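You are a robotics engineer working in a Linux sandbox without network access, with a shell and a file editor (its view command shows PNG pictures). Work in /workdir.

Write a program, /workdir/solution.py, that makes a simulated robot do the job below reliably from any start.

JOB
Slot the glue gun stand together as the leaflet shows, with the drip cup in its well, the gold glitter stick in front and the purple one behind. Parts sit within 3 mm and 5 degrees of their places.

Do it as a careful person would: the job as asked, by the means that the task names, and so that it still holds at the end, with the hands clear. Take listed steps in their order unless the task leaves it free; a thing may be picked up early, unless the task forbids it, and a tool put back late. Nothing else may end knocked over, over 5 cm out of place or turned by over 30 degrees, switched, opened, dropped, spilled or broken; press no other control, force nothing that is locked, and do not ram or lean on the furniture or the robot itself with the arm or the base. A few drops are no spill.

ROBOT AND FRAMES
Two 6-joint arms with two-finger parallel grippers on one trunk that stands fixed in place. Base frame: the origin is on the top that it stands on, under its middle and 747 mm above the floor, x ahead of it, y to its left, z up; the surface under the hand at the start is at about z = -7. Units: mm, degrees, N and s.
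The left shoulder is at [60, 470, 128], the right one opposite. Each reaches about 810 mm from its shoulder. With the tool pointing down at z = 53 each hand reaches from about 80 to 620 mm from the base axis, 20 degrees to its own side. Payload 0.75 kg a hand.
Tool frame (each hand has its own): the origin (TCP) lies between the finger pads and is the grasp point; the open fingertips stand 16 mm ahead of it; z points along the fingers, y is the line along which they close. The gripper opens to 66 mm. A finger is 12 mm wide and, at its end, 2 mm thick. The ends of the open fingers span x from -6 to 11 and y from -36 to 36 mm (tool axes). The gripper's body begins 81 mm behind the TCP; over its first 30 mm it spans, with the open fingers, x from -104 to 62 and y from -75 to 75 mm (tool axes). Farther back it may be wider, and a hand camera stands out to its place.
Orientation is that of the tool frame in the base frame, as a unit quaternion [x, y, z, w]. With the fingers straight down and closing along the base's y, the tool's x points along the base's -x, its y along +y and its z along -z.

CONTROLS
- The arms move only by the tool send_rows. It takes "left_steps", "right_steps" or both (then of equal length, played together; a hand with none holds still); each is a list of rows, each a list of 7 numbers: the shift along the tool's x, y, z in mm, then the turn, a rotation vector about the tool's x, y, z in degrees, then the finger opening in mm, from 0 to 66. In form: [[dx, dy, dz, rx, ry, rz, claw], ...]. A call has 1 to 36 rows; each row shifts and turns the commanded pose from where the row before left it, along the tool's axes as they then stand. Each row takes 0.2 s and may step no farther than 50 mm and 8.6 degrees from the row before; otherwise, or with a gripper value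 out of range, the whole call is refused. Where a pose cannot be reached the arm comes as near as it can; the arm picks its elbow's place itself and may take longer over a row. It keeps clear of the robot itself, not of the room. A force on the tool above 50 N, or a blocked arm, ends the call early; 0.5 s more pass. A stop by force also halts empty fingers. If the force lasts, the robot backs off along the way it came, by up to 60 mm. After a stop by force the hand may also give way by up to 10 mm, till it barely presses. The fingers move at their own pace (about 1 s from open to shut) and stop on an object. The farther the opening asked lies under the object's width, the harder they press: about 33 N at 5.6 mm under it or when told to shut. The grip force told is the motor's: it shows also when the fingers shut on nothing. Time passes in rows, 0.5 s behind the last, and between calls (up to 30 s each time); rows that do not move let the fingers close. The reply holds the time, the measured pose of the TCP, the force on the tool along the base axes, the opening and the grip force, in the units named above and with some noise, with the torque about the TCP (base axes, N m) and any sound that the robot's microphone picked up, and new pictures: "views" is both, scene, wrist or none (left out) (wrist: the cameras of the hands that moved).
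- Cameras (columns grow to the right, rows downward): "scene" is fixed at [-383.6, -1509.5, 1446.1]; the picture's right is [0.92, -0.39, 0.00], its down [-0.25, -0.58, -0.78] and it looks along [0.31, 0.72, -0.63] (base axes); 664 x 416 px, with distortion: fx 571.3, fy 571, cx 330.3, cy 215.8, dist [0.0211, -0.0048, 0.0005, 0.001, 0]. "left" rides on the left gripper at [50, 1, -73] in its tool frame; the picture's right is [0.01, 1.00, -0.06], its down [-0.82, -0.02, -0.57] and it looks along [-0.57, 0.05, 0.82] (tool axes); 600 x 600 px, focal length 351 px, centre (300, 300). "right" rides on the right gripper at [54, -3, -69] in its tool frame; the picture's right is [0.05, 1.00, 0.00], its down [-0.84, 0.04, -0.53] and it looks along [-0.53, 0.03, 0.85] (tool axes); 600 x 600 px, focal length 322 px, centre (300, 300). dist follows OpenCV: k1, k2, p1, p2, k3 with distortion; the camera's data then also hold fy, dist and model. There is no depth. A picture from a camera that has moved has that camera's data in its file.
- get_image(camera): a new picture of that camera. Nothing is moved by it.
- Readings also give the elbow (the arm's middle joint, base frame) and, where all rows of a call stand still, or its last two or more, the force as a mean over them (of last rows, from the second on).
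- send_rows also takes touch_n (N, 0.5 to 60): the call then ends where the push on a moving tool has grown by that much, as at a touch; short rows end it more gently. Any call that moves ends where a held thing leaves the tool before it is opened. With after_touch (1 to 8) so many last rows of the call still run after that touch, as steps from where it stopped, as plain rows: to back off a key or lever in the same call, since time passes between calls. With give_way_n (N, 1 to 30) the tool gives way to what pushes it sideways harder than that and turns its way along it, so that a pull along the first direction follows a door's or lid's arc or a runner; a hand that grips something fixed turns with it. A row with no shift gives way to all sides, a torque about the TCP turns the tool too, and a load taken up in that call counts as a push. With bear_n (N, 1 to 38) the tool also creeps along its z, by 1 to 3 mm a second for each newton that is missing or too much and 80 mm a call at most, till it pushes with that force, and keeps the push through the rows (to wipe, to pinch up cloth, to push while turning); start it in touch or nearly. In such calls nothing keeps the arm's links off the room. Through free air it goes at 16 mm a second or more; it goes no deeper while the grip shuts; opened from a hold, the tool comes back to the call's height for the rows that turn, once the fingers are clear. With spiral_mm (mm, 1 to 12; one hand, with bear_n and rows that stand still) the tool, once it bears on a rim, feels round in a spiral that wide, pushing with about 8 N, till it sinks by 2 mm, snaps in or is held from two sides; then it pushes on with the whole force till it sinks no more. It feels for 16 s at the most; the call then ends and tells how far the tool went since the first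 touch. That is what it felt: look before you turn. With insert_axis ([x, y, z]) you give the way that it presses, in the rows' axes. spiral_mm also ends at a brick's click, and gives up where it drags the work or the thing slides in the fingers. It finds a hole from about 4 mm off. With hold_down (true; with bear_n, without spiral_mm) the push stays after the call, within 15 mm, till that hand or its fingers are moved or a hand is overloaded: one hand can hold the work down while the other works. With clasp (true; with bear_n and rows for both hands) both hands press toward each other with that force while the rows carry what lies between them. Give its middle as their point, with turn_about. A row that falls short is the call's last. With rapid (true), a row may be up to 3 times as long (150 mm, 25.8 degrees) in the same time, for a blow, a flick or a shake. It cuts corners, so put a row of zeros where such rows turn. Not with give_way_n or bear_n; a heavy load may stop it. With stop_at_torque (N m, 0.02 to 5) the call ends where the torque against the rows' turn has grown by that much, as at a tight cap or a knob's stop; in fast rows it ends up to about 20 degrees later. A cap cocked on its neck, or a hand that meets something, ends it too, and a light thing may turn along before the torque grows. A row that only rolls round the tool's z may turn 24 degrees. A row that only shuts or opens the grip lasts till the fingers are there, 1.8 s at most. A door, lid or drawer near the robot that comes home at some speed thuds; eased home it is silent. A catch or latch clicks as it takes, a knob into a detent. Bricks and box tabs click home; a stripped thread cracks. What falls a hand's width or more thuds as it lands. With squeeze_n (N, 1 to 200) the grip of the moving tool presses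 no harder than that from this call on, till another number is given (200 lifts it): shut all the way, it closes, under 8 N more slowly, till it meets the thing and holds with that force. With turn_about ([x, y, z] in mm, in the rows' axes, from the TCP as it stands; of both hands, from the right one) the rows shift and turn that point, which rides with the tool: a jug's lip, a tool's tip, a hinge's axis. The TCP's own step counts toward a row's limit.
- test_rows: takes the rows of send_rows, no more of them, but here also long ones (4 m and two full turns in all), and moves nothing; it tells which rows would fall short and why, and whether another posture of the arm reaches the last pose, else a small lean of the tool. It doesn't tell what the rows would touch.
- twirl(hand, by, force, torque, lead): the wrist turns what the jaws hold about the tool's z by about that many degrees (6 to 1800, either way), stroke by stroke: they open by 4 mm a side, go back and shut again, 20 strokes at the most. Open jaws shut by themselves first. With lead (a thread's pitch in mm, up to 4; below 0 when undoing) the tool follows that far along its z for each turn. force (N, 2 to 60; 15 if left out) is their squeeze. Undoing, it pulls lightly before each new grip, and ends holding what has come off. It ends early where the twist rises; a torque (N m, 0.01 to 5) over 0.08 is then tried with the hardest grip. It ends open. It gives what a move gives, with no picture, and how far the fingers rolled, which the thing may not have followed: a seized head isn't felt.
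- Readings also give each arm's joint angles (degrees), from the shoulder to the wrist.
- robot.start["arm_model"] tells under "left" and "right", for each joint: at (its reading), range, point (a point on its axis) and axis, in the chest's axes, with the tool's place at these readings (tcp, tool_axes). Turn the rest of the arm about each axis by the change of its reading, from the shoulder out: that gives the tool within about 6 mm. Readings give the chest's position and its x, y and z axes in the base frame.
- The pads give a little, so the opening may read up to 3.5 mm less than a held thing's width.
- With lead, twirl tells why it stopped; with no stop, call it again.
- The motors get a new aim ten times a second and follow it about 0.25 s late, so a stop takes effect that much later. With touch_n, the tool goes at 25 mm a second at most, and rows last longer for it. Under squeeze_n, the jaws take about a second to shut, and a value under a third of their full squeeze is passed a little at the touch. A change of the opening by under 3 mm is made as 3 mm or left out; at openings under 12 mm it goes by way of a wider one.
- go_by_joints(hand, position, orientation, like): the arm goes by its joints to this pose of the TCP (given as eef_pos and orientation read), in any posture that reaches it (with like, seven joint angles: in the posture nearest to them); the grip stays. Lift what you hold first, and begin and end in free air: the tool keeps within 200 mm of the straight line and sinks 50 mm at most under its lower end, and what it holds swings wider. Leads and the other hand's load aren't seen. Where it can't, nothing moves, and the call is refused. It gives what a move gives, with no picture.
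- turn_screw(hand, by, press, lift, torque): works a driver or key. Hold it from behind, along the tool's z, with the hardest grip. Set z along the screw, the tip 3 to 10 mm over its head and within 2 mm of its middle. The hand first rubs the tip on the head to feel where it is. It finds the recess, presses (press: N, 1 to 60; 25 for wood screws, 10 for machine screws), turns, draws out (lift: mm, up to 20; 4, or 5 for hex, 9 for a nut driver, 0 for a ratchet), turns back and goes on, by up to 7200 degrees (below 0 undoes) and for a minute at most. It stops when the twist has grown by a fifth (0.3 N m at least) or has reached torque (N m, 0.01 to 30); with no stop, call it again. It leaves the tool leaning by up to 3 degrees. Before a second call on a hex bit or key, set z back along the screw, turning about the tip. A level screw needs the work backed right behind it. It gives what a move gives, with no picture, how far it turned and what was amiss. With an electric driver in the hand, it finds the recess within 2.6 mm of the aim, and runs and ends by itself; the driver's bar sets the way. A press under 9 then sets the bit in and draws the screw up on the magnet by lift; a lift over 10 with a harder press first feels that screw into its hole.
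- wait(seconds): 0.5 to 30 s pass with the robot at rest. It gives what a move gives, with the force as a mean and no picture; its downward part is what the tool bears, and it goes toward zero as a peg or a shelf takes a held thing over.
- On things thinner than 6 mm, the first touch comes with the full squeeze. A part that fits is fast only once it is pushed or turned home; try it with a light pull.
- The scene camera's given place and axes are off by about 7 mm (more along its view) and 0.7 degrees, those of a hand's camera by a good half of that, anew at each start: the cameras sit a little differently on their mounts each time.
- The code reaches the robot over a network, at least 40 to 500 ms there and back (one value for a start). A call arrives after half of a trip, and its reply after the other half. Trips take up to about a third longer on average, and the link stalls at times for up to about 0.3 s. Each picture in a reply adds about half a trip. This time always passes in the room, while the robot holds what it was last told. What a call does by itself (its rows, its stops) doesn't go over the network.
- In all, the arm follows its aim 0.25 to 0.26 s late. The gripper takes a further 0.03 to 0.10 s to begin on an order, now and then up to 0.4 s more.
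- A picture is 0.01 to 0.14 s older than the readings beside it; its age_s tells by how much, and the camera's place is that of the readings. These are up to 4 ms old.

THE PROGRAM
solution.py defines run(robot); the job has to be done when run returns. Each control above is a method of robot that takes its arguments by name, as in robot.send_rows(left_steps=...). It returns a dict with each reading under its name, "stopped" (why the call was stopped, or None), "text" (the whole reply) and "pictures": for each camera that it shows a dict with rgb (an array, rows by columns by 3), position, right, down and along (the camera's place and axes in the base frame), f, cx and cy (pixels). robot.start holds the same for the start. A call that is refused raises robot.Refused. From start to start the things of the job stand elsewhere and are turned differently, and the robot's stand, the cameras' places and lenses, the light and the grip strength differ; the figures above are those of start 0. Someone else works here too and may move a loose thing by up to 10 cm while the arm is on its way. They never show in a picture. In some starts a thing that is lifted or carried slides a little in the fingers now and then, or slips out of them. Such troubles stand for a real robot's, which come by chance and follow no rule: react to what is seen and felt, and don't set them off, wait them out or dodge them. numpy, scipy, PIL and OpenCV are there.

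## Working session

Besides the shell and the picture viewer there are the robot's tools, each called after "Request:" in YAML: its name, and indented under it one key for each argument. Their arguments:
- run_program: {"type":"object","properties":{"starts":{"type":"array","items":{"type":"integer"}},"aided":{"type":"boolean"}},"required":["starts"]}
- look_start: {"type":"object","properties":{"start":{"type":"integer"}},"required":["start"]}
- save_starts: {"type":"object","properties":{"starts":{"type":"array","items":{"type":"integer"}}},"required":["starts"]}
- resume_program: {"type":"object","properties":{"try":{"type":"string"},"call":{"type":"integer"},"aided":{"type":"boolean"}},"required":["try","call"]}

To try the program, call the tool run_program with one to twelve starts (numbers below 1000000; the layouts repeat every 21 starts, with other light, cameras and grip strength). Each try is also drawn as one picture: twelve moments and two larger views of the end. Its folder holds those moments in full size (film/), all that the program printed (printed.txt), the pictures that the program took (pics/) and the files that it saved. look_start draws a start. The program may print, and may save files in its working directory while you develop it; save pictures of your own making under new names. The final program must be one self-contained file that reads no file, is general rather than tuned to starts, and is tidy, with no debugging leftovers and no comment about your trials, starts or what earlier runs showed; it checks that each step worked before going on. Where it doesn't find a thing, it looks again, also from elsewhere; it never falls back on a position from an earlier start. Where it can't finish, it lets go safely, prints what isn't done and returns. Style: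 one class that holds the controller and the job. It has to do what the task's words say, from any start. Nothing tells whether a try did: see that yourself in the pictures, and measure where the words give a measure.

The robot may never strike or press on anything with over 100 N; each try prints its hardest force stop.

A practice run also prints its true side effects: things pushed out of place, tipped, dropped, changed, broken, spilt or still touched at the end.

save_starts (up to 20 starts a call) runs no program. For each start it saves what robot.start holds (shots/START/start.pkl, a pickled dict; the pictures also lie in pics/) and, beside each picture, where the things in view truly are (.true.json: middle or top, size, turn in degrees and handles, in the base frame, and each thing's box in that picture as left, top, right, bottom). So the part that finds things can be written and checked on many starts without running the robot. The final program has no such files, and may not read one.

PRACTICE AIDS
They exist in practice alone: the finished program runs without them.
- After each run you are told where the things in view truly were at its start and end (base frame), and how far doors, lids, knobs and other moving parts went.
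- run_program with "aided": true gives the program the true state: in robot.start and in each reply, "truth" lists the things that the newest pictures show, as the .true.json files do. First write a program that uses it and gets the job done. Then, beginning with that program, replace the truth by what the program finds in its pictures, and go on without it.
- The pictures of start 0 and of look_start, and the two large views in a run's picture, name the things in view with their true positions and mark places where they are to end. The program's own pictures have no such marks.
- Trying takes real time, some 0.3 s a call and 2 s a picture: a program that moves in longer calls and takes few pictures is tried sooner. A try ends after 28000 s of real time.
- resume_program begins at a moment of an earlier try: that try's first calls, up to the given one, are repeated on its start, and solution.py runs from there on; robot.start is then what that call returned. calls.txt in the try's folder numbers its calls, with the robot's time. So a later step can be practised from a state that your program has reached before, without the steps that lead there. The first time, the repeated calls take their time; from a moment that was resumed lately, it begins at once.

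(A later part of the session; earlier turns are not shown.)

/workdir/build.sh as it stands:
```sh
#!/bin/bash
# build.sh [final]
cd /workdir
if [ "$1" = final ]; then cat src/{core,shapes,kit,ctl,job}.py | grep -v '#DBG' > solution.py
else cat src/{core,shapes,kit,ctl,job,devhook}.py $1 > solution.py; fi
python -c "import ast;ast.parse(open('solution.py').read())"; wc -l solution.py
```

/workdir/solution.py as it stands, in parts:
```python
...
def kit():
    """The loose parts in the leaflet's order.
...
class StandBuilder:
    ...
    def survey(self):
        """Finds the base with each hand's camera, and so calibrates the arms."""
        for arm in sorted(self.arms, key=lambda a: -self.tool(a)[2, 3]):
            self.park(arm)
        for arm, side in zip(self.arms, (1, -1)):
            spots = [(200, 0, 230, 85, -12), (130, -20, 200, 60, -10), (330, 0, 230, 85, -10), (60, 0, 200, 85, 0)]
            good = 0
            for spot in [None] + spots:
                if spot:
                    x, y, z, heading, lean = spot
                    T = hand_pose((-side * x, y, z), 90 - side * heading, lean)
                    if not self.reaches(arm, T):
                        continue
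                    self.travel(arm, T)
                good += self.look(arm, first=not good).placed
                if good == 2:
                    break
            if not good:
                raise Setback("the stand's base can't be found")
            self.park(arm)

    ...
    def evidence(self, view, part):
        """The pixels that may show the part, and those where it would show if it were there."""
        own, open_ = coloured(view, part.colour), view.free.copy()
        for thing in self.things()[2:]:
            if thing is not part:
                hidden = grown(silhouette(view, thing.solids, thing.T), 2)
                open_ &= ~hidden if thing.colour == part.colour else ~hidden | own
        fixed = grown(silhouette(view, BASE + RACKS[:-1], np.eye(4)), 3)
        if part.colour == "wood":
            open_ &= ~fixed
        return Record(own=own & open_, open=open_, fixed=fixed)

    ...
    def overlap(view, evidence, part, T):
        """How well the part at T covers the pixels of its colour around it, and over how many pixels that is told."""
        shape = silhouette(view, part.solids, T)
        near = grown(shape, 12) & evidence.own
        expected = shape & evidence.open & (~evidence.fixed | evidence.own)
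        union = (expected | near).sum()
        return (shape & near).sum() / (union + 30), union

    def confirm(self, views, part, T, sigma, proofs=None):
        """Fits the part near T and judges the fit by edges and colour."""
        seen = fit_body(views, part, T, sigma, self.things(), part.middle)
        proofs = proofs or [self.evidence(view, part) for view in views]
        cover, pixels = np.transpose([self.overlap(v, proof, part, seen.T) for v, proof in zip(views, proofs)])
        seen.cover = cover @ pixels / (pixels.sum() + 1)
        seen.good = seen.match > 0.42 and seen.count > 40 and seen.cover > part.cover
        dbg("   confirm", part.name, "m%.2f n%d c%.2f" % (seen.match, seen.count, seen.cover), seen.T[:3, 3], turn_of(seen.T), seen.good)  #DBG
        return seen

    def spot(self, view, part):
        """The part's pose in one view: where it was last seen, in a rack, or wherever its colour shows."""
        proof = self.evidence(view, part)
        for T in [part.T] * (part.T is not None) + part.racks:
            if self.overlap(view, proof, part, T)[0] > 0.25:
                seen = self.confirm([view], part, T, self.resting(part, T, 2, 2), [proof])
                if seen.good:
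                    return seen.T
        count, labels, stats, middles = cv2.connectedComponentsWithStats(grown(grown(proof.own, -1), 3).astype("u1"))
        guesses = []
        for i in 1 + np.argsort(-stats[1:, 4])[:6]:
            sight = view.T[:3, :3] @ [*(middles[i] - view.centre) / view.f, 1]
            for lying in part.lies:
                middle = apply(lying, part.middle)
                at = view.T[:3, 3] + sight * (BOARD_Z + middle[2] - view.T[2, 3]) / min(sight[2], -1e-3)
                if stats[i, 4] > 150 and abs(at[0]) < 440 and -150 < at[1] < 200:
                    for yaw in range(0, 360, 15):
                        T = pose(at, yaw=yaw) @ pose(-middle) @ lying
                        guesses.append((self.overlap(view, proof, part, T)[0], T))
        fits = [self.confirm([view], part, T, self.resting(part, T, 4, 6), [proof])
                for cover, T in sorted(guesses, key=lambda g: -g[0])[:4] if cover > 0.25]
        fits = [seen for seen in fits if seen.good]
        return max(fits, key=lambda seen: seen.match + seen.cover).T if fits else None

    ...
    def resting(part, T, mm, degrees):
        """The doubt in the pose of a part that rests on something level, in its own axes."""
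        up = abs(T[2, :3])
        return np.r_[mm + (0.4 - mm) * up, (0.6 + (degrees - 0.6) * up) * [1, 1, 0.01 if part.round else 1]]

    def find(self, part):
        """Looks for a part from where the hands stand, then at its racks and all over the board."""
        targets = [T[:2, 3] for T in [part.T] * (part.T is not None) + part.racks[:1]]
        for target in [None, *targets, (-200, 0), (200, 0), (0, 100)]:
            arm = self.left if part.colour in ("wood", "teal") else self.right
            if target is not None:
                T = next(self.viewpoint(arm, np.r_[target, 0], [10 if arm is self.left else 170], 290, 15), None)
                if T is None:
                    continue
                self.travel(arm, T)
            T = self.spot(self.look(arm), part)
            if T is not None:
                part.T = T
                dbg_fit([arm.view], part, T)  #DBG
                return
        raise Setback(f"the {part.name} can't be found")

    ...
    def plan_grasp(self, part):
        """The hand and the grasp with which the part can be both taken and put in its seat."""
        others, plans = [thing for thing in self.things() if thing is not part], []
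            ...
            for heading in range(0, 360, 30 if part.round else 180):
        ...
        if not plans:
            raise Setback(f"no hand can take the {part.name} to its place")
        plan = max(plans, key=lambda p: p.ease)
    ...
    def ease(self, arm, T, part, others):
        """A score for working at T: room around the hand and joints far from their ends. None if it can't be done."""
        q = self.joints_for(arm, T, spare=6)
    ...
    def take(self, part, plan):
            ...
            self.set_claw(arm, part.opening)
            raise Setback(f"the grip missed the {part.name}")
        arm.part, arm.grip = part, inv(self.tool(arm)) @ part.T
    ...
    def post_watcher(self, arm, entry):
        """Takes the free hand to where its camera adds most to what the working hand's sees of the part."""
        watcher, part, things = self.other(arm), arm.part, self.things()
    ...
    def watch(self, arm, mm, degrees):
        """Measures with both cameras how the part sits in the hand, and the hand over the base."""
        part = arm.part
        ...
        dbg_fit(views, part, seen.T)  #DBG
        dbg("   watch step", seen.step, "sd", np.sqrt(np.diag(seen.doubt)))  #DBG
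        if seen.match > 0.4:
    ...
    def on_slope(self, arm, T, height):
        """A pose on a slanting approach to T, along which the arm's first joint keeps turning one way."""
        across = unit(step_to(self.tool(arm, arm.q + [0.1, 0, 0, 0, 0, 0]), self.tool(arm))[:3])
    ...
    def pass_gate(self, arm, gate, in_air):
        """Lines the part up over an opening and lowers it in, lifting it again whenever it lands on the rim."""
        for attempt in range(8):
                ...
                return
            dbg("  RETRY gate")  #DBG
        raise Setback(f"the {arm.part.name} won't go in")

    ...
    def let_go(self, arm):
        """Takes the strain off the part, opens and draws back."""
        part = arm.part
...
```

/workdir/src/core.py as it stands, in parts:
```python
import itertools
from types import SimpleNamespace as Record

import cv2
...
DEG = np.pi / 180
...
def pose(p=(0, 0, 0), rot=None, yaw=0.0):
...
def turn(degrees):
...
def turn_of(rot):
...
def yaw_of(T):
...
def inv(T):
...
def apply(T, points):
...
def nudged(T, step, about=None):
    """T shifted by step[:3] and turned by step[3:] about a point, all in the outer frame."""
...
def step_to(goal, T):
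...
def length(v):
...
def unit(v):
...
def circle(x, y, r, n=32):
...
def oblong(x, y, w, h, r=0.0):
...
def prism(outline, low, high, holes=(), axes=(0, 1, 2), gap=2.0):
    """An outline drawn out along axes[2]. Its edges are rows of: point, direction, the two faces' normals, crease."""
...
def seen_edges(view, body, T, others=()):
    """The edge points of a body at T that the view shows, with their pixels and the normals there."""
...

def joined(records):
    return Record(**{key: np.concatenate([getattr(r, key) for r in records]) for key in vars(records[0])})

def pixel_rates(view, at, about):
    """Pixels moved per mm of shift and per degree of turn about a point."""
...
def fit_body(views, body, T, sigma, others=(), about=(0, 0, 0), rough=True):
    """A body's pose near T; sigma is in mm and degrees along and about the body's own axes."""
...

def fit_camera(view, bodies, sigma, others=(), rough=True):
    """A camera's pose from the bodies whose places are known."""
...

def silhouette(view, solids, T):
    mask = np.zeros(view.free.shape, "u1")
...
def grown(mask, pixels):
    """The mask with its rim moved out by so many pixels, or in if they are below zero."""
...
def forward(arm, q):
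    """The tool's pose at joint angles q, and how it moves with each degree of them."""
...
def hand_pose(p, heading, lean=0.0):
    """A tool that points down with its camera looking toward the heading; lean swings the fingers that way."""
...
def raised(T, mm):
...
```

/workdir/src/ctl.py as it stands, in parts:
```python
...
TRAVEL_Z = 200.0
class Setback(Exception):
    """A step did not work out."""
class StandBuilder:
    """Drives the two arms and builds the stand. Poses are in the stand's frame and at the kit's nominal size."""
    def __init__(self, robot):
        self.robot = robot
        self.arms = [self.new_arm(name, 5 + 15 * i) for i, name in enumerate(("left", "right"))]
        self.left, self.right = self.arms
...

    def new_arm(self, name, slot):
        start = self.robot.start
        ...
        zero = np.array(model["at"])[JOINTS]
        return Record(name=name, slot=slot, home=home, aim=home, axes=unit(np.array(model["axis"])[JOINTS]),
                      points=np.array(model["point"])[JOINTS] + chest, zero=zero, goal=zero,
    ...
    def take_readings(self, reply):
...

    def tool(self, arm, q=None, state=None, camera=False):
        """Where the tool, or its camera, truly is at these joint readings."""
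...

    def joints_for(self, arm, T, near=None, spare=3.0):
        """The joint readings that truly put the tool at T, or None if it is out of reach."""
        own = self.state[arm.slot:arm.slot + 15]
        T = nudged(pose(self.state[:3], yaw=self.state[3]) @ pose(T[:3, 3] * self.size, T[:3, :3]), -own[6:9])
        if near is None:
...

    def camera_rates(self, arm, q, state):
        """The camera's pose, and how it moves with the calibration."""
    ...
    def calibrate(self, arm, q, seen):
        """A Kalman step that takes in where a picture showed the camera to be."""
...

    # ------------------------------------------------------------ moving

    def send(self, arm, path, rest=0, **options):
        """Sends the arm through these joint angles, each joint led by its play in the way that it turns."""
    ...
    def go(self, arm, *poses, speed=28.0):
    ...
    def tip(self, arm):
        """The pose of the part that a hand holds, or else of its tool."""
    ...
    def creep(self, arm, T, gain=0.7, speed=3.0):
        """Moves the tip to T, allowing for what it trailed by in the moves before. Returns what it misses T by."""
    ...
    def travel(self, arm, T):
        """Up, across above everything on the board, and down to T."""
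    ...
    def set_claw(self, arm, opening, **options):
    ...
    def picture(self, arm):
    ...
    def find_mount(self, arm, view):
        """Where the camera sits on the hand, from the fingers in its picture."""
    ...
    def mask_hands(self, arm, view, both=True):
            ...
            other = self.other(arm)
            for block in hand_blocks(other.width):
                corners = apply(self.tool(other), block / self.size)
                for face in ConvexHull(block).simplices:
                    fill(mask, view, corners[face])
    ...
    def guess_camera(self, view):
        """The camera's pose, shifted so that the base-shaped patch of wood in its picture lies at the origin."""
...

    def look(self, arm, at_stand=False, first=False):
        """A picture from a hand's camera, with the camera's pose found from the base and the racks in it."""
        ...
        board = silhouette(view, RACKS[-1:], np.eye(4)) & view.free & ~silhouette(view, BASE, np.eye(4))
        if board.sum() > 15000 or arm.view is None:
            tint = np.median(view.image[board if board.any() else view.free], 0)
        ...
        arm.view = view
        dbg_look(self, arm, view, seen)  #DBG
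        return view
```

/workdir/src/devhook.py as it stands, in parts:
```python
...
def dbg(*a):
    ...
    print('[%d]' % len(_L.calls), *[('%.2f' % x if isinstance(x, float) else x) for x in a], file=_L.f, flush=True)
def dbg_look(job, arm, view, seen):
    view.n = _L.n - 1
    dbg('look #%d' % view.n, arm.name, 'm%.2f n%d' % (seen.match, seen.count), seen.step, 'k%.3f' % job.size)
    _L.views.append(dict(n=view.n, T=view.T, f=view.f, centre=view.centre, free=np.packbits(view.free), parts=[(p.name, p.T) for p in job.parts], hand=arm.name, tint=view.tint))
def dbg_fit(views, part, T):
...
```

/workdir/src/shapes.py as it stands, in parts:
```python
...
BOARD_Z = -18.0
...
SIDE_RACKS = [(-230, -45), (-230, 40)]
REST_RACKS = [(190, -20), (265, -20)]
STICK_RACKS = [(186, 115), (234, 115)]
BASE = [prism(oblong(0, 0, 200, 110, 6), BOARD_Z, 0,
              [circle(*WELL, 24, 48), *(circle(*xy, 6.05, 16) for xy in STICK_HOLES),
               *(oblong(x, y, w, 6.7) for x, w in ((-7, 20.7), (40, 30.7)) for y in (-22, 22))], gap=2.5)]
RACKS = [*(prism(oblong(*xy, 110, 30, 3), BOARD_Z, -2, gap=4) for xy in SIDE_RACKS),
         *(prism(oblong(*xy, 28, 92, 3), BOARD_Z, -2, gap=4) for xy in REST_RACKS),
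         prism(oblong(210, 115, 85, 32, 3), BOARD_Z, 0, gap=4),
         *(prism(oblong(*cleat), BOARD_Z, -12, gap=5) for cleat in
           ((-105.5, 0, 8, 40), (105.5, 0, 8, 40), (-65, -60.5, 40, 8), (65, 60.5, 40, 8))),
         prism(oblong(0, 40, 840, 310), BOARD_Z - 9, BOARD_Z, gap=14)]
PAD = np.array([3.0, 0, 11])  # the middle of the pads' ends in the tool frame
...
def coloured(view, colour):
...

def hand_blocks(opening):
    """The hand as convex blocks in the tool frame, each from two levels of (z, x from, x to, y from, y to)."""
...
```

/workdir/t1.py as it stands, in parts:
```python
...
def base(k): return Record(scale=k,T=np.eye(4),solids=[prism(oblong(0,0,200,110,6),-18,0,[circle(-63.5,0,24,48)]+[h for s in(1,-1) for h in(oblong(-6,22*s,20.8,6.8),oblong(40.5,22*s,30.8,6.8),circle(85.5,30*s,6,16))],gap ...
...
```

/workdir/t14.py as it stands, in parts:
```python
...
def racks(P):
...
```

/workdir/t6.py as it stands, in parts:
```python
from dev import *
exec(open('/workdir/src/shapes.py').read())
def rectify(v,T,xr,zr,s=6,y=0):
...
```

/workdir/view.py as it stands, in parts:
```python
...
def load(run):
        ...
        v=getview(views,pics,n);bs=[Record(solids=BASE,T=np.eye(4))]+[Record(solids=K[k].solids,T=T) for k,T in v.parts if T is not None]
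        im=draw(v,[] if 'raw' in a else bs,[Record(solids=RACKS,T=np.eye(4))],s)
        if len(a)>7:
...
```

```bash
cd /workdir && python - <<'EOF'
s=open('src/core.py').read()
a=s.index("def fit_camera");b=s.index("def silhouette")
s=s[:a]+s[b:]
a=s.index("def joined");b=s.index("def pixel_rates")
s=s[:a]+s[b:]
s=s.replace("import itertools\n","import itertools\nfrom functools import lru_cache\n")
open('src/core.py','w').write(s)

s=open('src/shapes.py').read()
a=s.index("RACKS = [*(prism");b=s.index("         *(prism(oblong(*cleat)")
s=s[:a]+'''RACKS = [*(prism(oblong(x, y, 110, 30, 3), BOARD_Z, -2, [oblong(x - 27, y, 20.7, 6.7), oblong(x + 20, y, 30.7, 6.7)],
                 gap=4) for x, y in SIDE_RACKS),
         *(prism(oblong(*xy, 28, 92, 3), BOARD_Z, -2, [oblong(*xy, 7.2, 77.6)], gap=4) for xy in REST_RACKS),
         prism(oblong(210, 115, 85, 32, 3), BOARD_Z, 0, [circle(*xy, 6.3, 16) for xy in STICK_RACKS], gap=4),
'''+s[b:]
a=s.index("def hand_blocks")
s=s[:a]+'''@lru_cache(None)
def hand_blocks(opening):
    """The hand as convex blocks in the tool frame, each from two levels of (z, x from, x to, y from, y to)."""
    g = opening / 2
    levels = [[(-68, -30, 24, -76, 76), (-100, -30, 24, -76, 76)], [(-100, -36, 36, -38, 38), (-240, -36, 36, -38, 38)],
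              [(-88, -113, -30, -24, 24), (-150, -113, -30, -24, 24)], [(-60, 36, 76, -18, 18), (-95, 20, 76, -18, 18)]]
    for s in (1, -1):
        knuckle = (-37, -21, 19, s * g, s * (g + 26))
        levels += [[(16, -2, 9, s * g, s * (g + 2)), knuckle], [knuckle, (-68, -22, 20, s * g, s * (g + 32))]]
    return [ConvexHull([[x, y, z] for z, x0, x1, y0, y1 in block for x in (x0, x1) for y in (y0, y1)])
            for block in levels]


@lru_cache(None)
def hand_points(opening):
    pairs = np.array([pair for block in hand_blocks(opening) for pair in itertools.combinations(block.points, 2)])
    return np.unique(np.linspace(pairs[:, 0], pairs[:, 1], 5).reshape(-1, 3), axis=0)
'''
open('src/shapes.py','w').write(s)

s=open('src/ctl.py').read()
a=s.index("        self.arms = [");b=s.index("    def new_arm")
s=s[:a]+'''        self.arms = self.left, self.right = self.new_arm("left", 8), self.new_arm("right", 23)
        self.take_readings(robot.start)
        # What the pictures calibrate: the base's x, y, turn and z, the kit's size, the board's x, y and turn,
        # and for each arm the offsets of its joints, of its foot and of its camera.
        self.state = np.r_[315, -50, -90, 20, 1, 315, -50, -90, np.zeros(30)]
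        offsets = [1.2, 0.5, 0.5, 3, 2.5, 2.5] + [3] * 3 + [0.3] * 3 + [0.4] * 3
        spread = np.diag([60, 120, 6, 10, 0.05, 0.8, 0.8, 0.4] + offsets * 2)
        spread[5:8, :3] = spread[:3, :3]
        self.doubt = spread @ spread.T
        self.base = Record(solids=BASE, T=np.eye(4))
        self.racks = Record(solids=RACKS, T=np.eye(4))
        self.parts = kit()

'''+s[b:]
a=s.index("    def tool(self");b=s.index("    def joints_for")
s=s[:a]+'''    def to_stand(self, T, state=None):
        x, y, yaw, z, size = (self.state if state is None else state)[:5]
        T = inv(pose((x, y, z), yaw=yaw)) @ T
        return pose(T[:3, 3] / size, T[:3, :3])

    def tool(self, arm, q=None, state=None, camera=False):
        """Where the tool, or its camera, truly is at these joint readings."""
        own = (self.state if state is None else state)[arm.slot:arm.slot + 15]
        T = nudged(forward(arm, (arm.q if q is None else q) + own[:6])[0], own[6:9])
        return self.to_stand(T @ nudged(arm.mount, own[9:], PAD) if camera else T, state)

    def board(self, state):
        return self.to_stand(pose((*state[5:7], state[3]), yaw=state[7]), state)

'''+s[b:]
s=s.replace('''        own = self.state[arm.slot:arm.slot + 15]
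        T = nudged(pose(self.state[:3], yaw=self.state[3]) @ pose(T[:3, 3] * self.size, T[:3, :3]), -own[6:9])''','''        (x, y, yaw, z, size), own = self.state[:5], self.state[arm.slot:arm.slot + 15]
        T = nudged(pose((x, y, z), yaw=yaw) @ pose(T[:3, 3] * size, T[:3, :3]), -own[6:9])''')
a=s.index("    def camera_rates");b=s.index("    # ------------------------------------------------------------ moving")
s=s[:a]+'''    def calibrate(self, arm, view, body, least=(0.5, 40)):
        """A Kalman step that takes in where a picture shows the base or the racks. Returns how well it showed them."""
        edges = seen_edges(view, body, body.T, self.things())
        if len(edges.at) < least[1]:
            return None
        middle = pose(apply(inv(body.T), edges.at.mean(0)))

        def expected(state):
            def place(s):
                where = self.board(s) if body is self.racks else np.eye(4)
                return view.T @ inv(self.tool(arm, view.q, s, camera=True)) @ where @ middle
            T = place(state)
            return T, np.transpose([step_to(place(state + 1e-4 * one), T) / 1e-4 for one in np.eye(len(state))])

        state, (T, rates) = self.state, expected(self.state)
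        sigma = np.minimum(2 * np.sqrt(np.diag(rates @ self.doubt @ rates.T)), [10, 10, 14, 3, 3, 4])
        seen = fit_body([view], body, body.T, sigma, self.things(), middle[:3, 3])
        dbg("   cal", "base" if body is self.base else "racks", "m%.2f n%d" % (seen.match, seen.count), seen.step)  #DBG
        if seen.match < least[0]:
            return False
        for _ in range(3):
            gain = self.doubt @ rates.T @ np.linalg.inv(rates @ self.doubt @ rates.T + seen.doubt)
            before, state = state, self.state + gain @ (step_to(seen.T @ middle, T) + rates @ (state - self.state))
            doubt = self.doubt - gain @ rates @ self.doubt
            if abs(state - before).max() < 2:
                break
            T, rates = expected(state)
        for part in self.parts:
            if part.T is not None and (abs(part.T[:2, 3]) > [100, 55]).any():
                part.T = self.board(state) @ inv(self.racks.T) @ part.T
        self.state, self.doubt, self.racks.T = state, (doubt + doubt.T) / 2, self.board(state)
        view.T = self.tool(arm, view.q, camera=True)
        return True

    def loosen(self, first, *spread):
        """Lets some of the calibration change: joints have backlash, and the base has play between its cleats."""
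        index = first + np.arange(len(spread))
        self.doubt[index, index] += np.square(spread)

'''+s[b:]
s=s.replace("Returns how well it showed them.\"\"\"","\n\n        True if it shows them, False if they aren't where they should be, None if they are out of its view.\n        \"\"\"").replace("racks. \n","racks.\n")
s=s.replace('''                corners = apply(self.tool(other), block / self.size)
                for face in ConvexHull(block).simplices:''','''                corners = apply(self.tool(other), block.points / self.size)
                for face in block.simplices:''').replace("hand_blocks(other.width)","hand_blocks(round(other.width))")
a=s.index("    def look(self");b=s.index("        if board.sum() > 15000")
s=s[:a]+'''    def look(self, arm, first=False):
        """A picture from a hand's camera, with the camera's pose found from the base and the racks in it."""
        view = self.picture(arm)
        mounted = not first or self.find_mount(arm, view)
        self.loosen(arm.slot, 0.04, 0.04, 0.05, 0.12, 0.12, 0.12)
        view.T = self.tool(arm, camera=True)
        self.mask_hands(arm, view, both=not first)
        if first:
            view.T = self.guess_camera(view)
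            view.placed = mounted and self.calibrate(arm, view, self.base, (0.6, 200))
        else:
            view.placed = self.calibrate(arm, view, self.base)
            if view.placed is False:
                doubt = self.doubt.copy()
                self.loosen(0, 3, 3, 2)
                view.placed = self.calibrate(arm, view, self.base)
                self.doubt = self.doubt if view.placed else doubt
        if (view.placed or not first) and not any(a.part for a in self.arms):
            self.calibrate(arm, view, self.racks)
        board = silhouette(view, RACKS[-1:], self.racks.T) & view.free & ~silhouette(view, BASE, np.eye(4))
'''+s[b:]
s=s.replace("dbg_look(self, arm, view, seen)","dbg_look(self, arm, view)")
open('src/ctl.py','w').write(s)

s=open('src/devhook.py').read()
s=s.replace("def dbg_look(job, arm, view, seen):","def dbg_look(job, arm, view):").replace("'m%.2f n%d' % (seen.match, seen.count), seen.step, 'k%.3f' % job.size)","'k%.3f' % job.size, 'board', step_to(job.racks.T, np.eye(4))[[0,1,5]])").replace("hand=arm.name,","hand=arm.name, racks=job.racks.T,")
open('src/devhook.py','w').write(s)
EOF
sed -i "s/\[Record(solids=RACKS,T=np.eye(4))\],s)/[Record(solids=RACKS,T=views[n].get('racks',np.eye(4)))],s)/" view.py
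cat > src/job.py <<'EOF'

    def viewpoint(self, arm, target, heading, distance, slant):
        """A tool pose from which the camera sees a point, slant degrees from above, or None."""
        sight = turn([0, 0, heading]) @ [np.sin(slant * DEG), 0, -np.cos(slant * DEG)]
        for off_centre in (14, 24, 4, -8):
            T = hand_pose((0, 0, 0), heading, slant + off_centre - 35)
            T[:3, 3] = target - distance * sight - T[:3, :3] @ arm.mount[:3, 3]
            if self.reaches(arm, T, raised(T, max(TRAVEL_Z - 45 - T[2, 3], 0))):
                return T
        return None

    def reaches(self, arm, *poses):
        return all(self.joints_for(arm, T, spare=5) is not None for T in poses)

    def park(self, arm, *clear_of):
        """Takes a hand to its own end of the board, which it overlooks, and away from these poses of the other."""
        x, y, _ = self.to_stand(pose((300, 0, 0)))[:3, 3]
        out = max([270 - arm.side * x / 3] + [260 - arm.side * apply(T, (0, 0, z))[0] for T in clear_of for z in (0, -160)])
        T = hand_pose((-arm.side * out, y, 220), 90 - arm.side * 85)
        if length(step_to(T, self.tool(arm))) > 25 or arm.claw < 66:
            arm.claw = 66.0
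            self.travel(arm, T)

    def survey(self):
        """Finds the base with each hand's camera, and so calibrates the arms."""
        for arm in sorted(self.arms, key=lambda a: -self.tool(a)[2, 3]):
            self.park(arm)
        spots = [(200, 0, 230, 85, -12), (130, -20, 200, 60, -10), (330, 0, 230, 85, -10), (60, 0, 200, 85, 0)]
        for arm in self.arms:
            good = bool(self.look(arm, first=True).placed)
            for x, y, z, heading, lean in spots:
                T = hand_pose((-arm.side * x, y, z), 90 - arm.side * heading, lean)
                if good < 2 and self.reaches(arm, T):
                    self.travel(arm, T)
                    good += bool(self.look(arm, first=not good).placed)
            if not good:
                raise Setback("the stand's base can't be found")
            self.park(arm)

    # ------------------------------------------------------------ finding the parts

    def evidence(self, view, part):
        """The pixels that may show the part, and those where it would show if it were there."""
        own, open_ = coloured(view, part.colour), view.free.copy()
        for thing in self.things()[2:]:
            if thing is not part:
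                hidden = grown(silhouette(view, thing.solids, thing.T), 2)
                open_ &= ~hidden if thing.colour == part.colour else ~hidden | own
        fixed = grown(silhouette(view, BASE, np.eye(4)) | silhouette(view, RACKS[:-1], self.racks.T), 3)
        if part.colour == "wood":
            open_ &= ~fixed
        return Record(own=own & open_, open=open_, fixed=fixed)

    @staticmethod
    def overlap(view, evidence, part, T):
        """How well the part at T covers the pixels of its colour around it, and over how many pixels that is told."""
        shape = silhouette(view, part.solids, T)
        near = grown(shape, 12) & evidence.own
        expected = shape & evidence.open & (~evidence.fixed | evidence.own)
        union = (expected | near).sum()
        return (shape & near).sum() / (union + 30), union

    def confirm(self, views, part, T, sigma, proofs=None):
        """Fits the part near T and judges the fit by edges and colour."""
        sigma = np.multiply(sigma, [1, 1, 1, 1, 1, 0.001 if part.round else 1])
        seen = fit_body(views, part, T, sigma, self.things(), part.middle)
        proofs = proofs or [self.evidence(view, part) for view in views]
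        cover, pixels = np.transpose([self.overlap(v, proof, part, seen.T) for v, proof in zip(views, proofs)])
        seen.cover = cover @ pixels / (pixels.sum() + 1)
        seen.good = seen.match > 0.5 and seen.count > 40 and seen.cover > part.cover
        dbg("   confirm", part.name, "m%.2f n%d c%.2f" % (seen.match, seen.count, seen.cover), seen.T[:3, 3], turn_of(seen.T), seen.good)  #DBG
        dbg_fit(views, part, seen.T)  #DBG
        return seen

    @staticmethod
    def resting(T, mm, degrees):
        """The doubt in the pose of a part that rests on something level, in its own axes."""
        up = abs(T[2, :3])
        return np.r_[mm + (0.4 - mm) * up, 0.6 + (degrees - 0.6) * up]

    def spot(self, view, part):
        """The part's pose in one view: where it was last seen, in a rack, or wherever its colour shows."""
        proof = self.evidence(view, part)
        for T in [part.T] * (part.T is not None) + [self.racks.T @ rack for rack in part.racks]:
            if self.overlap(view, proof, part, T)[0] > 0.25:
                seen = self.confirm([view], part, T, self.resting(T, 2, 2), [proof])
                if seen.good:
                    return seen.T
        count, labels, stats, middles = cv2.connectedComponentsWithStats(grown(grown(proof.own, -1), 3).astype("u1"))
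        guesses = []
        for i in 1 + np.argsort(-stats[1:, 4])[:6]:
            sight = view.T[:3, :3] @ [*(middles[i] - view.centre) / view.f, 1]
            for lying in part.lies:
                middle = apply(lying, part.middle)
                at = view.T[:3, 3] + sight * (BOARD_Z + middle[2] - view.T[2, 3]) / min(sight[2], -1e-3)
                if stats[i, 4] > 150 and abs(at[0]) < 440 and -150 < at[1] < 200:
                    for yaw in range(0, 1 if part.round and abs(lying[2, 2]) > 0.9 else 360 // len(part.spins[:2]), 15):
                        T = pose(at, yaw=yaw) @ pose(-middle) @ lying
                        guesses.append((self.overlap(view, proof, part, T)[0], T))
        fits = [self.confirm([view], part, T, self.resting(T, 4, 6), [proof])
                for cover, T in sorted(guesses, key=lambda g: -g[0])[:4] if cover > 0.25]
        fits = [seen for seen in fits if seen.good]
        return max(fits, key=lambda seen: seen.match + seen.cover).T if fits else None

    def find(self, part):
        """Looks for a part from where the hand stands, then at its rack, then all over the board with both hands."""
        near = self.left if part.colour in ("wood", "teal") else self.right
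        targets = [None] + [T[:2, 3] for T in [part.T] * (part.T is not None) + part.racks[:1]]
        rounds = [(near, target) for target in targets]
        for arm in (near, self.other(near)):
            rounds += [(arm, (-arm.side * x, y)) for x, y in ((100, 80), (250, 60), (150, -80), (0, 0))]
        for arm, target in rounds:
            if target is not None:
                T = self.viewpoint(arm, np.r_[target, 0], 90 - arm.side * 80, 290, 15)
                if T is None:
                    continue
                self.park(self.other(arm), T)
                self.travel(arm, T)
            view = self.look(arm)
            T = self.spot(view, part)
            if T is not None:
                part.T = T
                dbg_fit([view], part, T)  #DBG
                for other in self.parts:
                    other.T = self.spot(view, other) if other.T is None else other.T
                return
        part.T = None
        raise Setback(f"the {part.name} can't be found")

    # ------------------------------------------------------------ taking a part

    def obstacles(self, part):
        return np.vstack([apply(thing.T, s.at) for thing in self.things() if thing is not part for s in thing.solids])

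    def floor(self, points):
        """The height of the base, the racks or the board under each point."""
        level = np.full(len(points), BOARD_Z)
        for body in (self.base, self.racks):
            xy = apply(inv(body.T), points)[:, :2]
            for low, high in (s.box for s in body.solids):
                level = np.where(((xy > low[:2] - 2) & (xy < high[:2] + 2)).all(1), np.maximum(level, high[2]), level)
        return level

    def clearance(self, T, opening, obstacles):
        """How far the hand at T stays from these points and from what is under it, up to 40 mm."""
        hand, points = apply(T, hand_points(opening) / self.size), apply(inv(T), obstacles) * self.size
        points, gap = points[length(points) < 260], min(40, (hand[:, 2] - self.floor(hand)).min())
        for planes in (block.equations for block in hand_blocks(opening)):
            gap = (points @ planes[:, :3].T + planes[:, 3]).max(1).min(initial=gap)
        return gap

    def ease(self, arm, T, opening, obstacles):
        """A score for working at T: room around the hand and joints far from their ends."""
        q = self.joints_for(arm, T, spare=6)
        if q is None or not self.reaches(arm, raised(T, TRAVEL_Z - T[2, 3])):
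            return -np.inf
        gap = self.clearance(T, opening, obstacles)
        strain = max(55 - q[2], 0) / 8 + max(abs(q[5]) - 60, 0) / 30 + max(35 - q[4], 0) / 5
        return min(gap, 3) + min(gap, 8) / 2 - strain if gap > 1 else -np.inf

    def plan_grasp(self, part):
        """The hand and the grip with which the part can be both taken and put in its seat."""
        obstacles, plans = self.obstacles(part), []
        for arm, hold in itertools.product(self.arms, part.holds):
            ends, ease = [], -hold.cost
            for T in (part.T, part.seat):
                if ease > -np.inf:
                    alike = [T @ pose(yaw=spin) for spin in part.spins]
                    scores = [self.ease(arm, X @ hold.T, hold.opening, obstacles) for X in alike]
                    ends, ease = ends + [alike[np.argmax(scores)]], ease + max(scores)
            if ease > -np.inf:
                plans.append(Record(arm=arm, hold=hold, start=ends[0], seat=ends[1], ease=ease))
        if not plans:
            raise Setback(f"no hand can take the {part.name} to its place")
        plan = max(plans, key=lambda p: p.ease)
        dbg("plan", part.name, plan.arm.name, "lean %.0f" % (np.arccos(-plan.hold.T[2, 2]) / DEG), *["%.0f" % (yaw_of(X @ plan.hold.T) + 180) for X in (plan.start, plan.seat)], plan.ease, len(plans))  #DBG
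        return plan

    def take(self, part, plan):
        arm, hold, part.T = plan.arm, plan.hold, plan.start
        self.park(self.other(arm), plan.start @ hold.T, plan.seat @ hold.T)
        self.travel(arm, raised(part.T @ hold.T, 60))
        for heights, sigma in (((42, 7), (3, 4)), ((0,), (1.5, 1.5))):
            view = self.look(arm)
            seen = self.confirm([view], part, part.T, self.resting(part.T, *sigma))
            if not seen.good:
                raise Setback(f"the {part.name} is not where it was")
            part.T, arm.claw = seen.T, float(hold.opening)
            for height in heights:
                self.creep(arm, raised(part.T @ hold.T, height), 1, 8 if height else 3)
        self.set_claw(arm, 0, squeeze_n=part.squeeze)
        dbg("grip", arm.width, step_to(self.tool(arm), part.T @ hold.T), arm.force)  #DBG
        arm.part, arm.plan, arm.grip = part, plan, inv(self.tool(arm)) @ part.T
        arm.grip[1, 3] -= apply(arm.grip, hold.point)[1]
        if not self.holding(arm):
            raise Setback(f"the grip missed the {part.name}")
        self.go(arm, raised(self.tool(arm, arm.goal), 24), speed=4)

    def holding(self, arm):
        return arm.part is not None and abs(arm.width + 1 - arm.plan.hold.width * self.size) < 3

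    # ------------------------------------------------------------ putting a part in its seat

    def post_watcher(self, arm, entry):
        """Takes the free hand to where its camera adds most to what the working hand's sees of the part."""
        watcher, part, things = self.other(arm), arm.part, self.things()
        obstacles = np.vstack([self.obstacles(None)] + [apply(raised(entry, z) @ inv(arm.grip), hand_points(66) / self.size)
                                                        for z in (-30, 10, 50)])

        def certainty(owner, T):
            view = Record(T=T @ owner.mount, f=owner.view.f, centre=owner.view.centre,
                          free=np.pad(np.ones(np.subtract(owner.view.free.shape, 20), bool), 10))
            self.mask_hands(owner, view)
            edges = seen_edges(view, part, raised(entry, 14), things), seen_edges(view, self.base, np.eye(4), things)
            rates = [(pixel_rates(view, e.at, entry[:3, 3]) * e.normal[..., None]).sum(1) for e in edges]
            return np.linalg.inv(sum(np.linalg.inv(r.T @ r + least * np.eye(6)) for r, least in zip(rates, (0.01, 4))))

        own, choices = certainty(arm, raised(entry, 14) @ inv(arm.grip)), []
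        for heading, slant in itertools.product((95, 65, 45, 25), (52, 38)):
            for distance in (260, 300, 350, 420):
                T = self.viewpoint(watcher, entry[:3, 3] + [0, 0, 10], 90 - watcher.side * heading, distance, slant)
                if T is not None and self.clearance(T, 66, obstacles) > 35:
                    choices.append((np.trace(np.linalg.inv(own + certainty(watcher, T))[:2, :2]), T))
                    choices[-1] += (heading, slant, distance)  #DBG
                    break
        if choices:
            dbg("watcher", min(choices, key=lambda choice: choice[0])[2:], len(choices))  #DBG
            self.travel(watcher, min(choices, key=lambda choice: choice[0])[1])

    def watch(self, arm, mm, degrees):
        """Measures with both cameras how the part sits in the hand, and the hand over the base."""
        part, views = arm.part, [self.look(a) for a in (self.other(arm), arm)]
        for wider in (1, 3):
            seen = self.confirm(views, part, self.tip(arm), np.repeat([mm, degrees], 3) * wider)
            dbg("   watch step", seen.step, "sd", np.sqrt(np.diag(seen.doubt)))  #DBG
            if seen.match > 0.55 and self.holding(arm):
                arm.grip = inv(self.tool(arm)) @ seen.T
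                return
        raise Setback(f"the {part.name} has slipped")

    def on_slope(self, arm, T, height):
        """A pose on a slanting approach to T, along which the arm's first joint keeps turning one way."""
        across = unit(step_to(self.tool(arm, arm.q + [0.1, 0, 0, 0, 0, 0]), self.tool(arm))[:3])
        return nudged(raised(T, height), across * 0.35 * np.clip(height - 3, 0, 18))

    def pass_gate(self, arm, gate, in_air):
        """Lines the part up over an opening and lowers it in, lifting it again whenever it lands on the rim."""
        stale = in_air
        for attempt in range(10):
            if in_air:
                self.creep(arm, self.on_slope(arm, gate, 24), 0, 8)
                self.creep(arm, self.on_slope(arm, gate, 14), 0.4 if attempt else 1, 6)
            elif attempt:
                self.creep(arm, raised(gate, 12), 0)
            if stale:
                self.watch(arm, 1.5, 1.5)
            for height in (8, 3):
                miss = self.creep(arm, self.on_slope(arm, gate, height) if in_air else raised(gate, height),
                                  [0.55, 0.55, 0.4 * in_air, 0, 0, 0.55])
            stale = abs(miss[:2]).max() < 0.9 + 0.1 * attempt
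            if stale:
                self.loosen(0, 0.3, 0.3, 0.2)
                if self.creep(arm, raised(gate, -7), 0, 2)[2] > -3:
                    return
            dbg("  RETRY gate", "rim" if stale else "")  #DBG
        raise Setback(f"the {arm.part.name} won't go in")

    def put(self, arm):
        part, seat = arm.part, arm.plan.seat
        entry = raised(seat, part.gates[0])
        self.travel(arm, raised(entry, 32) @ inv(arm.grip))
        self.post_watcher(arm, entry)
        self.watch(arm, 3, 4)
        for height in part.gates:
            self.pass_gate(arm, raised(seat, height), height == part.gates[0])
        for push in (2, 6):
            if self.creep(arm, raised(seat, -push), 0)[2] + push > -1.2:
                break
        dbg("pushed", step_to(self.tip(arm), seat), arm.force)  #DBG
        self.let_go(arm)
        if not self.seated([self.look(a) for a in (self.other(arm), arm)], part):
            raise Setback(f"the {part.name} doesn't sit right")

    def seated(self, views, part):
        seat = min((part.seat @ pose(yaw=spin) for spin in part.spins), key=lambda T: length(step_to(T, part.T)))
        seen = self.confirm(views, part, seat, [1.2, 1.2, 2, 1.5, 1.5, 1.5])
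        dbg("RESULT", part.name, seen.step, "m%.2f" % seen.match)  #DBG
        part.done = seen.match > 0.5 and length(seen.step[:3]) < 2.4 and length(seen.step[3:]) < 3.5
        part.T = seen.T
        return part.done

    def let_go(self, arm):
        """Takes the strain off the part, opens and draws back."""
        arm.way, arm.goal = np.zeros(6), arm.q
        self.send(arm, [arm.q])
        arm.part.T, arm.part, arm.grip = self.tip(arm), None, np.eye(4)
        self.set_claw(arm, arm.plan.hold.opening)
        self.go(arm, raised(self.tool(arm), 55), speed=8)
        self.loosen(0, 0.4, 0.4, 0.3)

    # ------------------------------------------------------------ the job

    def recover(self):
        for arm in sorted(self.arms, key=lambda a: a.part is not None):
            if self.tool(arm)[2, 3] < 120:
                self.go(arm, raised(self.tool(arm), 50), speed=8)
            if not self.holding(arm):
                arm.part, arm.grip = None, np.eye(4)
                self.park(arm)

    def place(self, part):
        if not any(arm.part for arm in self.arms):
            self.find(part)
            self.take(part, self.plan_grasp(part))
        arm = self.left if self.left.part else self.right
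        self.put(arm)
        self.park(self.other(arm))
        self.park(arm)

    def build(self):
        self.survey()
        for part in self.parts:
            while not part.done:
                part.tries += 1
                if part.tries > 3:
                    return print("not done:", part.name)
                try:
                    self.place(part)
                except Setback as setback:
                    print(setback)
                    dbg("SETBACK", setback)  #DBG
                    self.recover()


def run(robot):
    StandBuilder(robot).build()
EOF
sed -i 's/return Record(name=name, slot=slot, /return Record(name=name, side=1 if name == "left" else -1, plan=None, slot=slot, /' src/ctl.py
./build.sh; cat > t8.py <<'EOF'
import pickle,json,time,os
os.environ['DBG']='/tmp/dbg.txt'
from solution import *
class R:
    Refused=Exception
    def __init__(s,st): s.start=st
    def get_image(s,camera): return s.start
for s in range(20):
    st=pickle.load(open(f'shots/{s}/start.pkl','rb'));T=json.load(open(f'shots/{s}/pics/000_scene.true.json'))['things']
    b=[t for t in T if t['name']=='stand base'][0];tr=[*b['centre'][:2],b['yaw'],b['foot_top_z'][1],b['size'][0]/200]
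    j=StandBuilder(R(st));t=time.time();pl=[int(bool(j.look(a,first=True).placed)) for a in j.arms];t1=time.time();err=j.state[:5]-tr
    if not any(pl): j.state[:5]=tr;j.state[5:8]=tr[:3]
    o=''
    for p,T in zip(j.parts,[p.racks[i] if p.racks else pose((-150,110,-18)) for p,i in zip(j.parts,(0,0,1,0,0,0,0))]): p.T=T
    for p in j.parts:
        try: q=j.plan_grasp(p);o+=' %s%d/%.0f(%.0f)'%(q.arm.name[0],round(np.arccos(-q.hold.T[2,2])/DEG),yaw_of(q.seat@q.hold.T)+180,q.ease);p.T=q.seat
        except Setback: o+=' X'
    print(s,pl,err,step_to(j.racks.T,np.eye(4))[[0,1,5]],o,'%.1f %.1f'%(t1-t,time.time()-t1))
EOF
python t8.py | sed 's/  */ /g'
```

```text
1117 solution.py
0 [1, 1] [-5.67 -4.57 0.72 1.74 -0.01] [ 0.05 -0.09 -0. ] l20/360(12) l20/360(12) r0/90(12) r0/90(14) l0/360(12) r0/180(14) r0/180(14) 0.7 4.7
1 [0, 1] [ 0.95 -3.07 1.02 -2.83 0.02] [ 0.18 -0.08 0.03] l30/360(11) l20/360(12) r0/90(12) r0/90(14) l10/360(12) r0/180(14) r0/180(14) 0.5 4.7
2 [0, 0] [ 32. -49. 4. 4. 0.06] [0. 0. 0.] l10/360(13) l10/360(14) r0/90(11) r0/90(13) l0/360(12) r10/150(14) r10/180(14) 0.4 4.7
3 [1, 1] [ 4.88 0.65 -0.59 -2.44 0.01] [-0. 0.05 -0.01] l20/360(12) l10/360(14) r10/90(12) r0/90(14) l0/360(13) r0/150(14) r0/180(14) 0.6 4.7
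4 [1, 1] [ 3.83 2.17 -0.27 -2.36 0.01] [-0.03 0.04 0.02] l30/360(11) l30/360(11) r0/90(12) r0/90(14) l10/360(12) r0/150(14) r0/180(14) 0.6 4.9
5 [1, 0] [ 0.91 -4.75 -1.79 -1.67 0.01] [-0.08 -0.17 -0.01] l20/360(12) l20/360(12) r10/90(11) r0/90(14) l0/360(12) r0/180(14) r0/180(14) 0.5 4.8
6 [1, 1] [ 7.03 -0.05 -0.11 -6.64 0.02] [-0.06 -0.14 -0.01] l40/360(9) l30/360(11) r0/90(12) r0/90(14) l10/360(12) r0/150(14) r0/180(14) 0.6 4.9
7 [1, 1] [ 7.62 5.54 0.23 -1.88 0.01] [-0.02 -0.09 0.01] l30/360(11) l20/360(12) r0/90(12) r0/90(14) l10/360(12) r0/180(14) r0/180(14) 0.6 4.8
8 [1, 1] [ 3.8 -1.06 -0.16 -3.96 0.02] [ 0.24 -0.1 -0.01] l10/360(14) l10/360(14) r20/90(5) r0/90(14) l0/360(12) r0/180(14) r0/180(14) 0.6 4.8
9 [0, 0] [-18. -8. 3. 4. 0.06] [0. 0. 0.] l30/360(11) l20/360(12) r0/90(12) r0/90(13) l10/360(11) r10/150(14) r10/180(14) 0.5 4.9
10 [0, 1] [ 4.49 0.76 -2.44 -0.81 0. ] [ 0.03 -0.06 0.03] l30/360(11) l30/360(11) r0/90(12) r0/90(14) l10/360(12) r0/150(14) r0/180(14) 0.5 4.9
11 [1, 1] [ 7.39 3.9 -1.2 -5.12 0.01] [-0.16 -0.01 -0.01] l20/360(12) l20/360(12) r0/90(12) r0/90(14) l0/360(12) r0/180(14) r0/180(14) 0.6 4.8
12 [0, 0] [ 17. -12. 4. 2. 0.07] [0. 0. 0.] l20/360(12) l20/360(12) r0/90(11) r0/90(13) l0/360(12) r10/150(14) r10/180(14) 0.4 5.1
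13 [0, 0] [-10. 85. 0. 1. 0.06] [0. 0. 0.] r30/180(11) r20/180(9) r0/90(12) r0/90(13) l20/30(10) r10/150(14) r10/180(14) 0.4 5.1
14 [1, 1] [ 0.22 -1.11 1.05 -1.07 0. ] [ 0.11 -0.07 0.03] r40/180(9) l40/360(9) r0/90(12) r0/90(14) l20/360(10) r0/180(14) r0/180(14) 0.7 4.9
15 [1, 1] [ 7.19 -0.75 -1.4 -0.34 0.01] [-0.06 -0.13 0. ] l30/360(11) l20/360(12) r0/90(12) r0/90(14) l0/360(12) r0/180(14) r0/180(14) 0.6 4.7
16 [1, 1] [ 4.03 2.83 -1.23 -3.47 0.02] [ 0.07 0.07 -0. ] l20/360(12) l20/360(12) r0/90(13) r0/90(14) l0/360(13) r0/150(14) r0/180(14) 0.6 4.8
17 [0, 1] [ 6.63 4.79 0.05 -8.55 0.03] [ 0.08 0.06 -0. ] r40/180(9) l40/360(9) r0/90(12) r0/90(14) l20/30(10) r0/180(14) r0/180(14) 0.5 4.9
18 [1, 1] [ 6.08 -1.48 -2.38 -9.09 0.03] [-0.06 -0.05 0. ] l30/360(10) l20/360(12) r0/90(12) r0/90(14) l0/360(12) r0/180(14) r0/180(14) 0.6 4.7
19 [1, 0] [ 6.24 1.5 1.46 -0.63 0.01] [-0.11 -0.11 0. ] r40/180(9) r20/180(10) r0/90(12) r0/90(14) l30/360(9) r0/180(14) r0/180(14) 0.5 4.9
```

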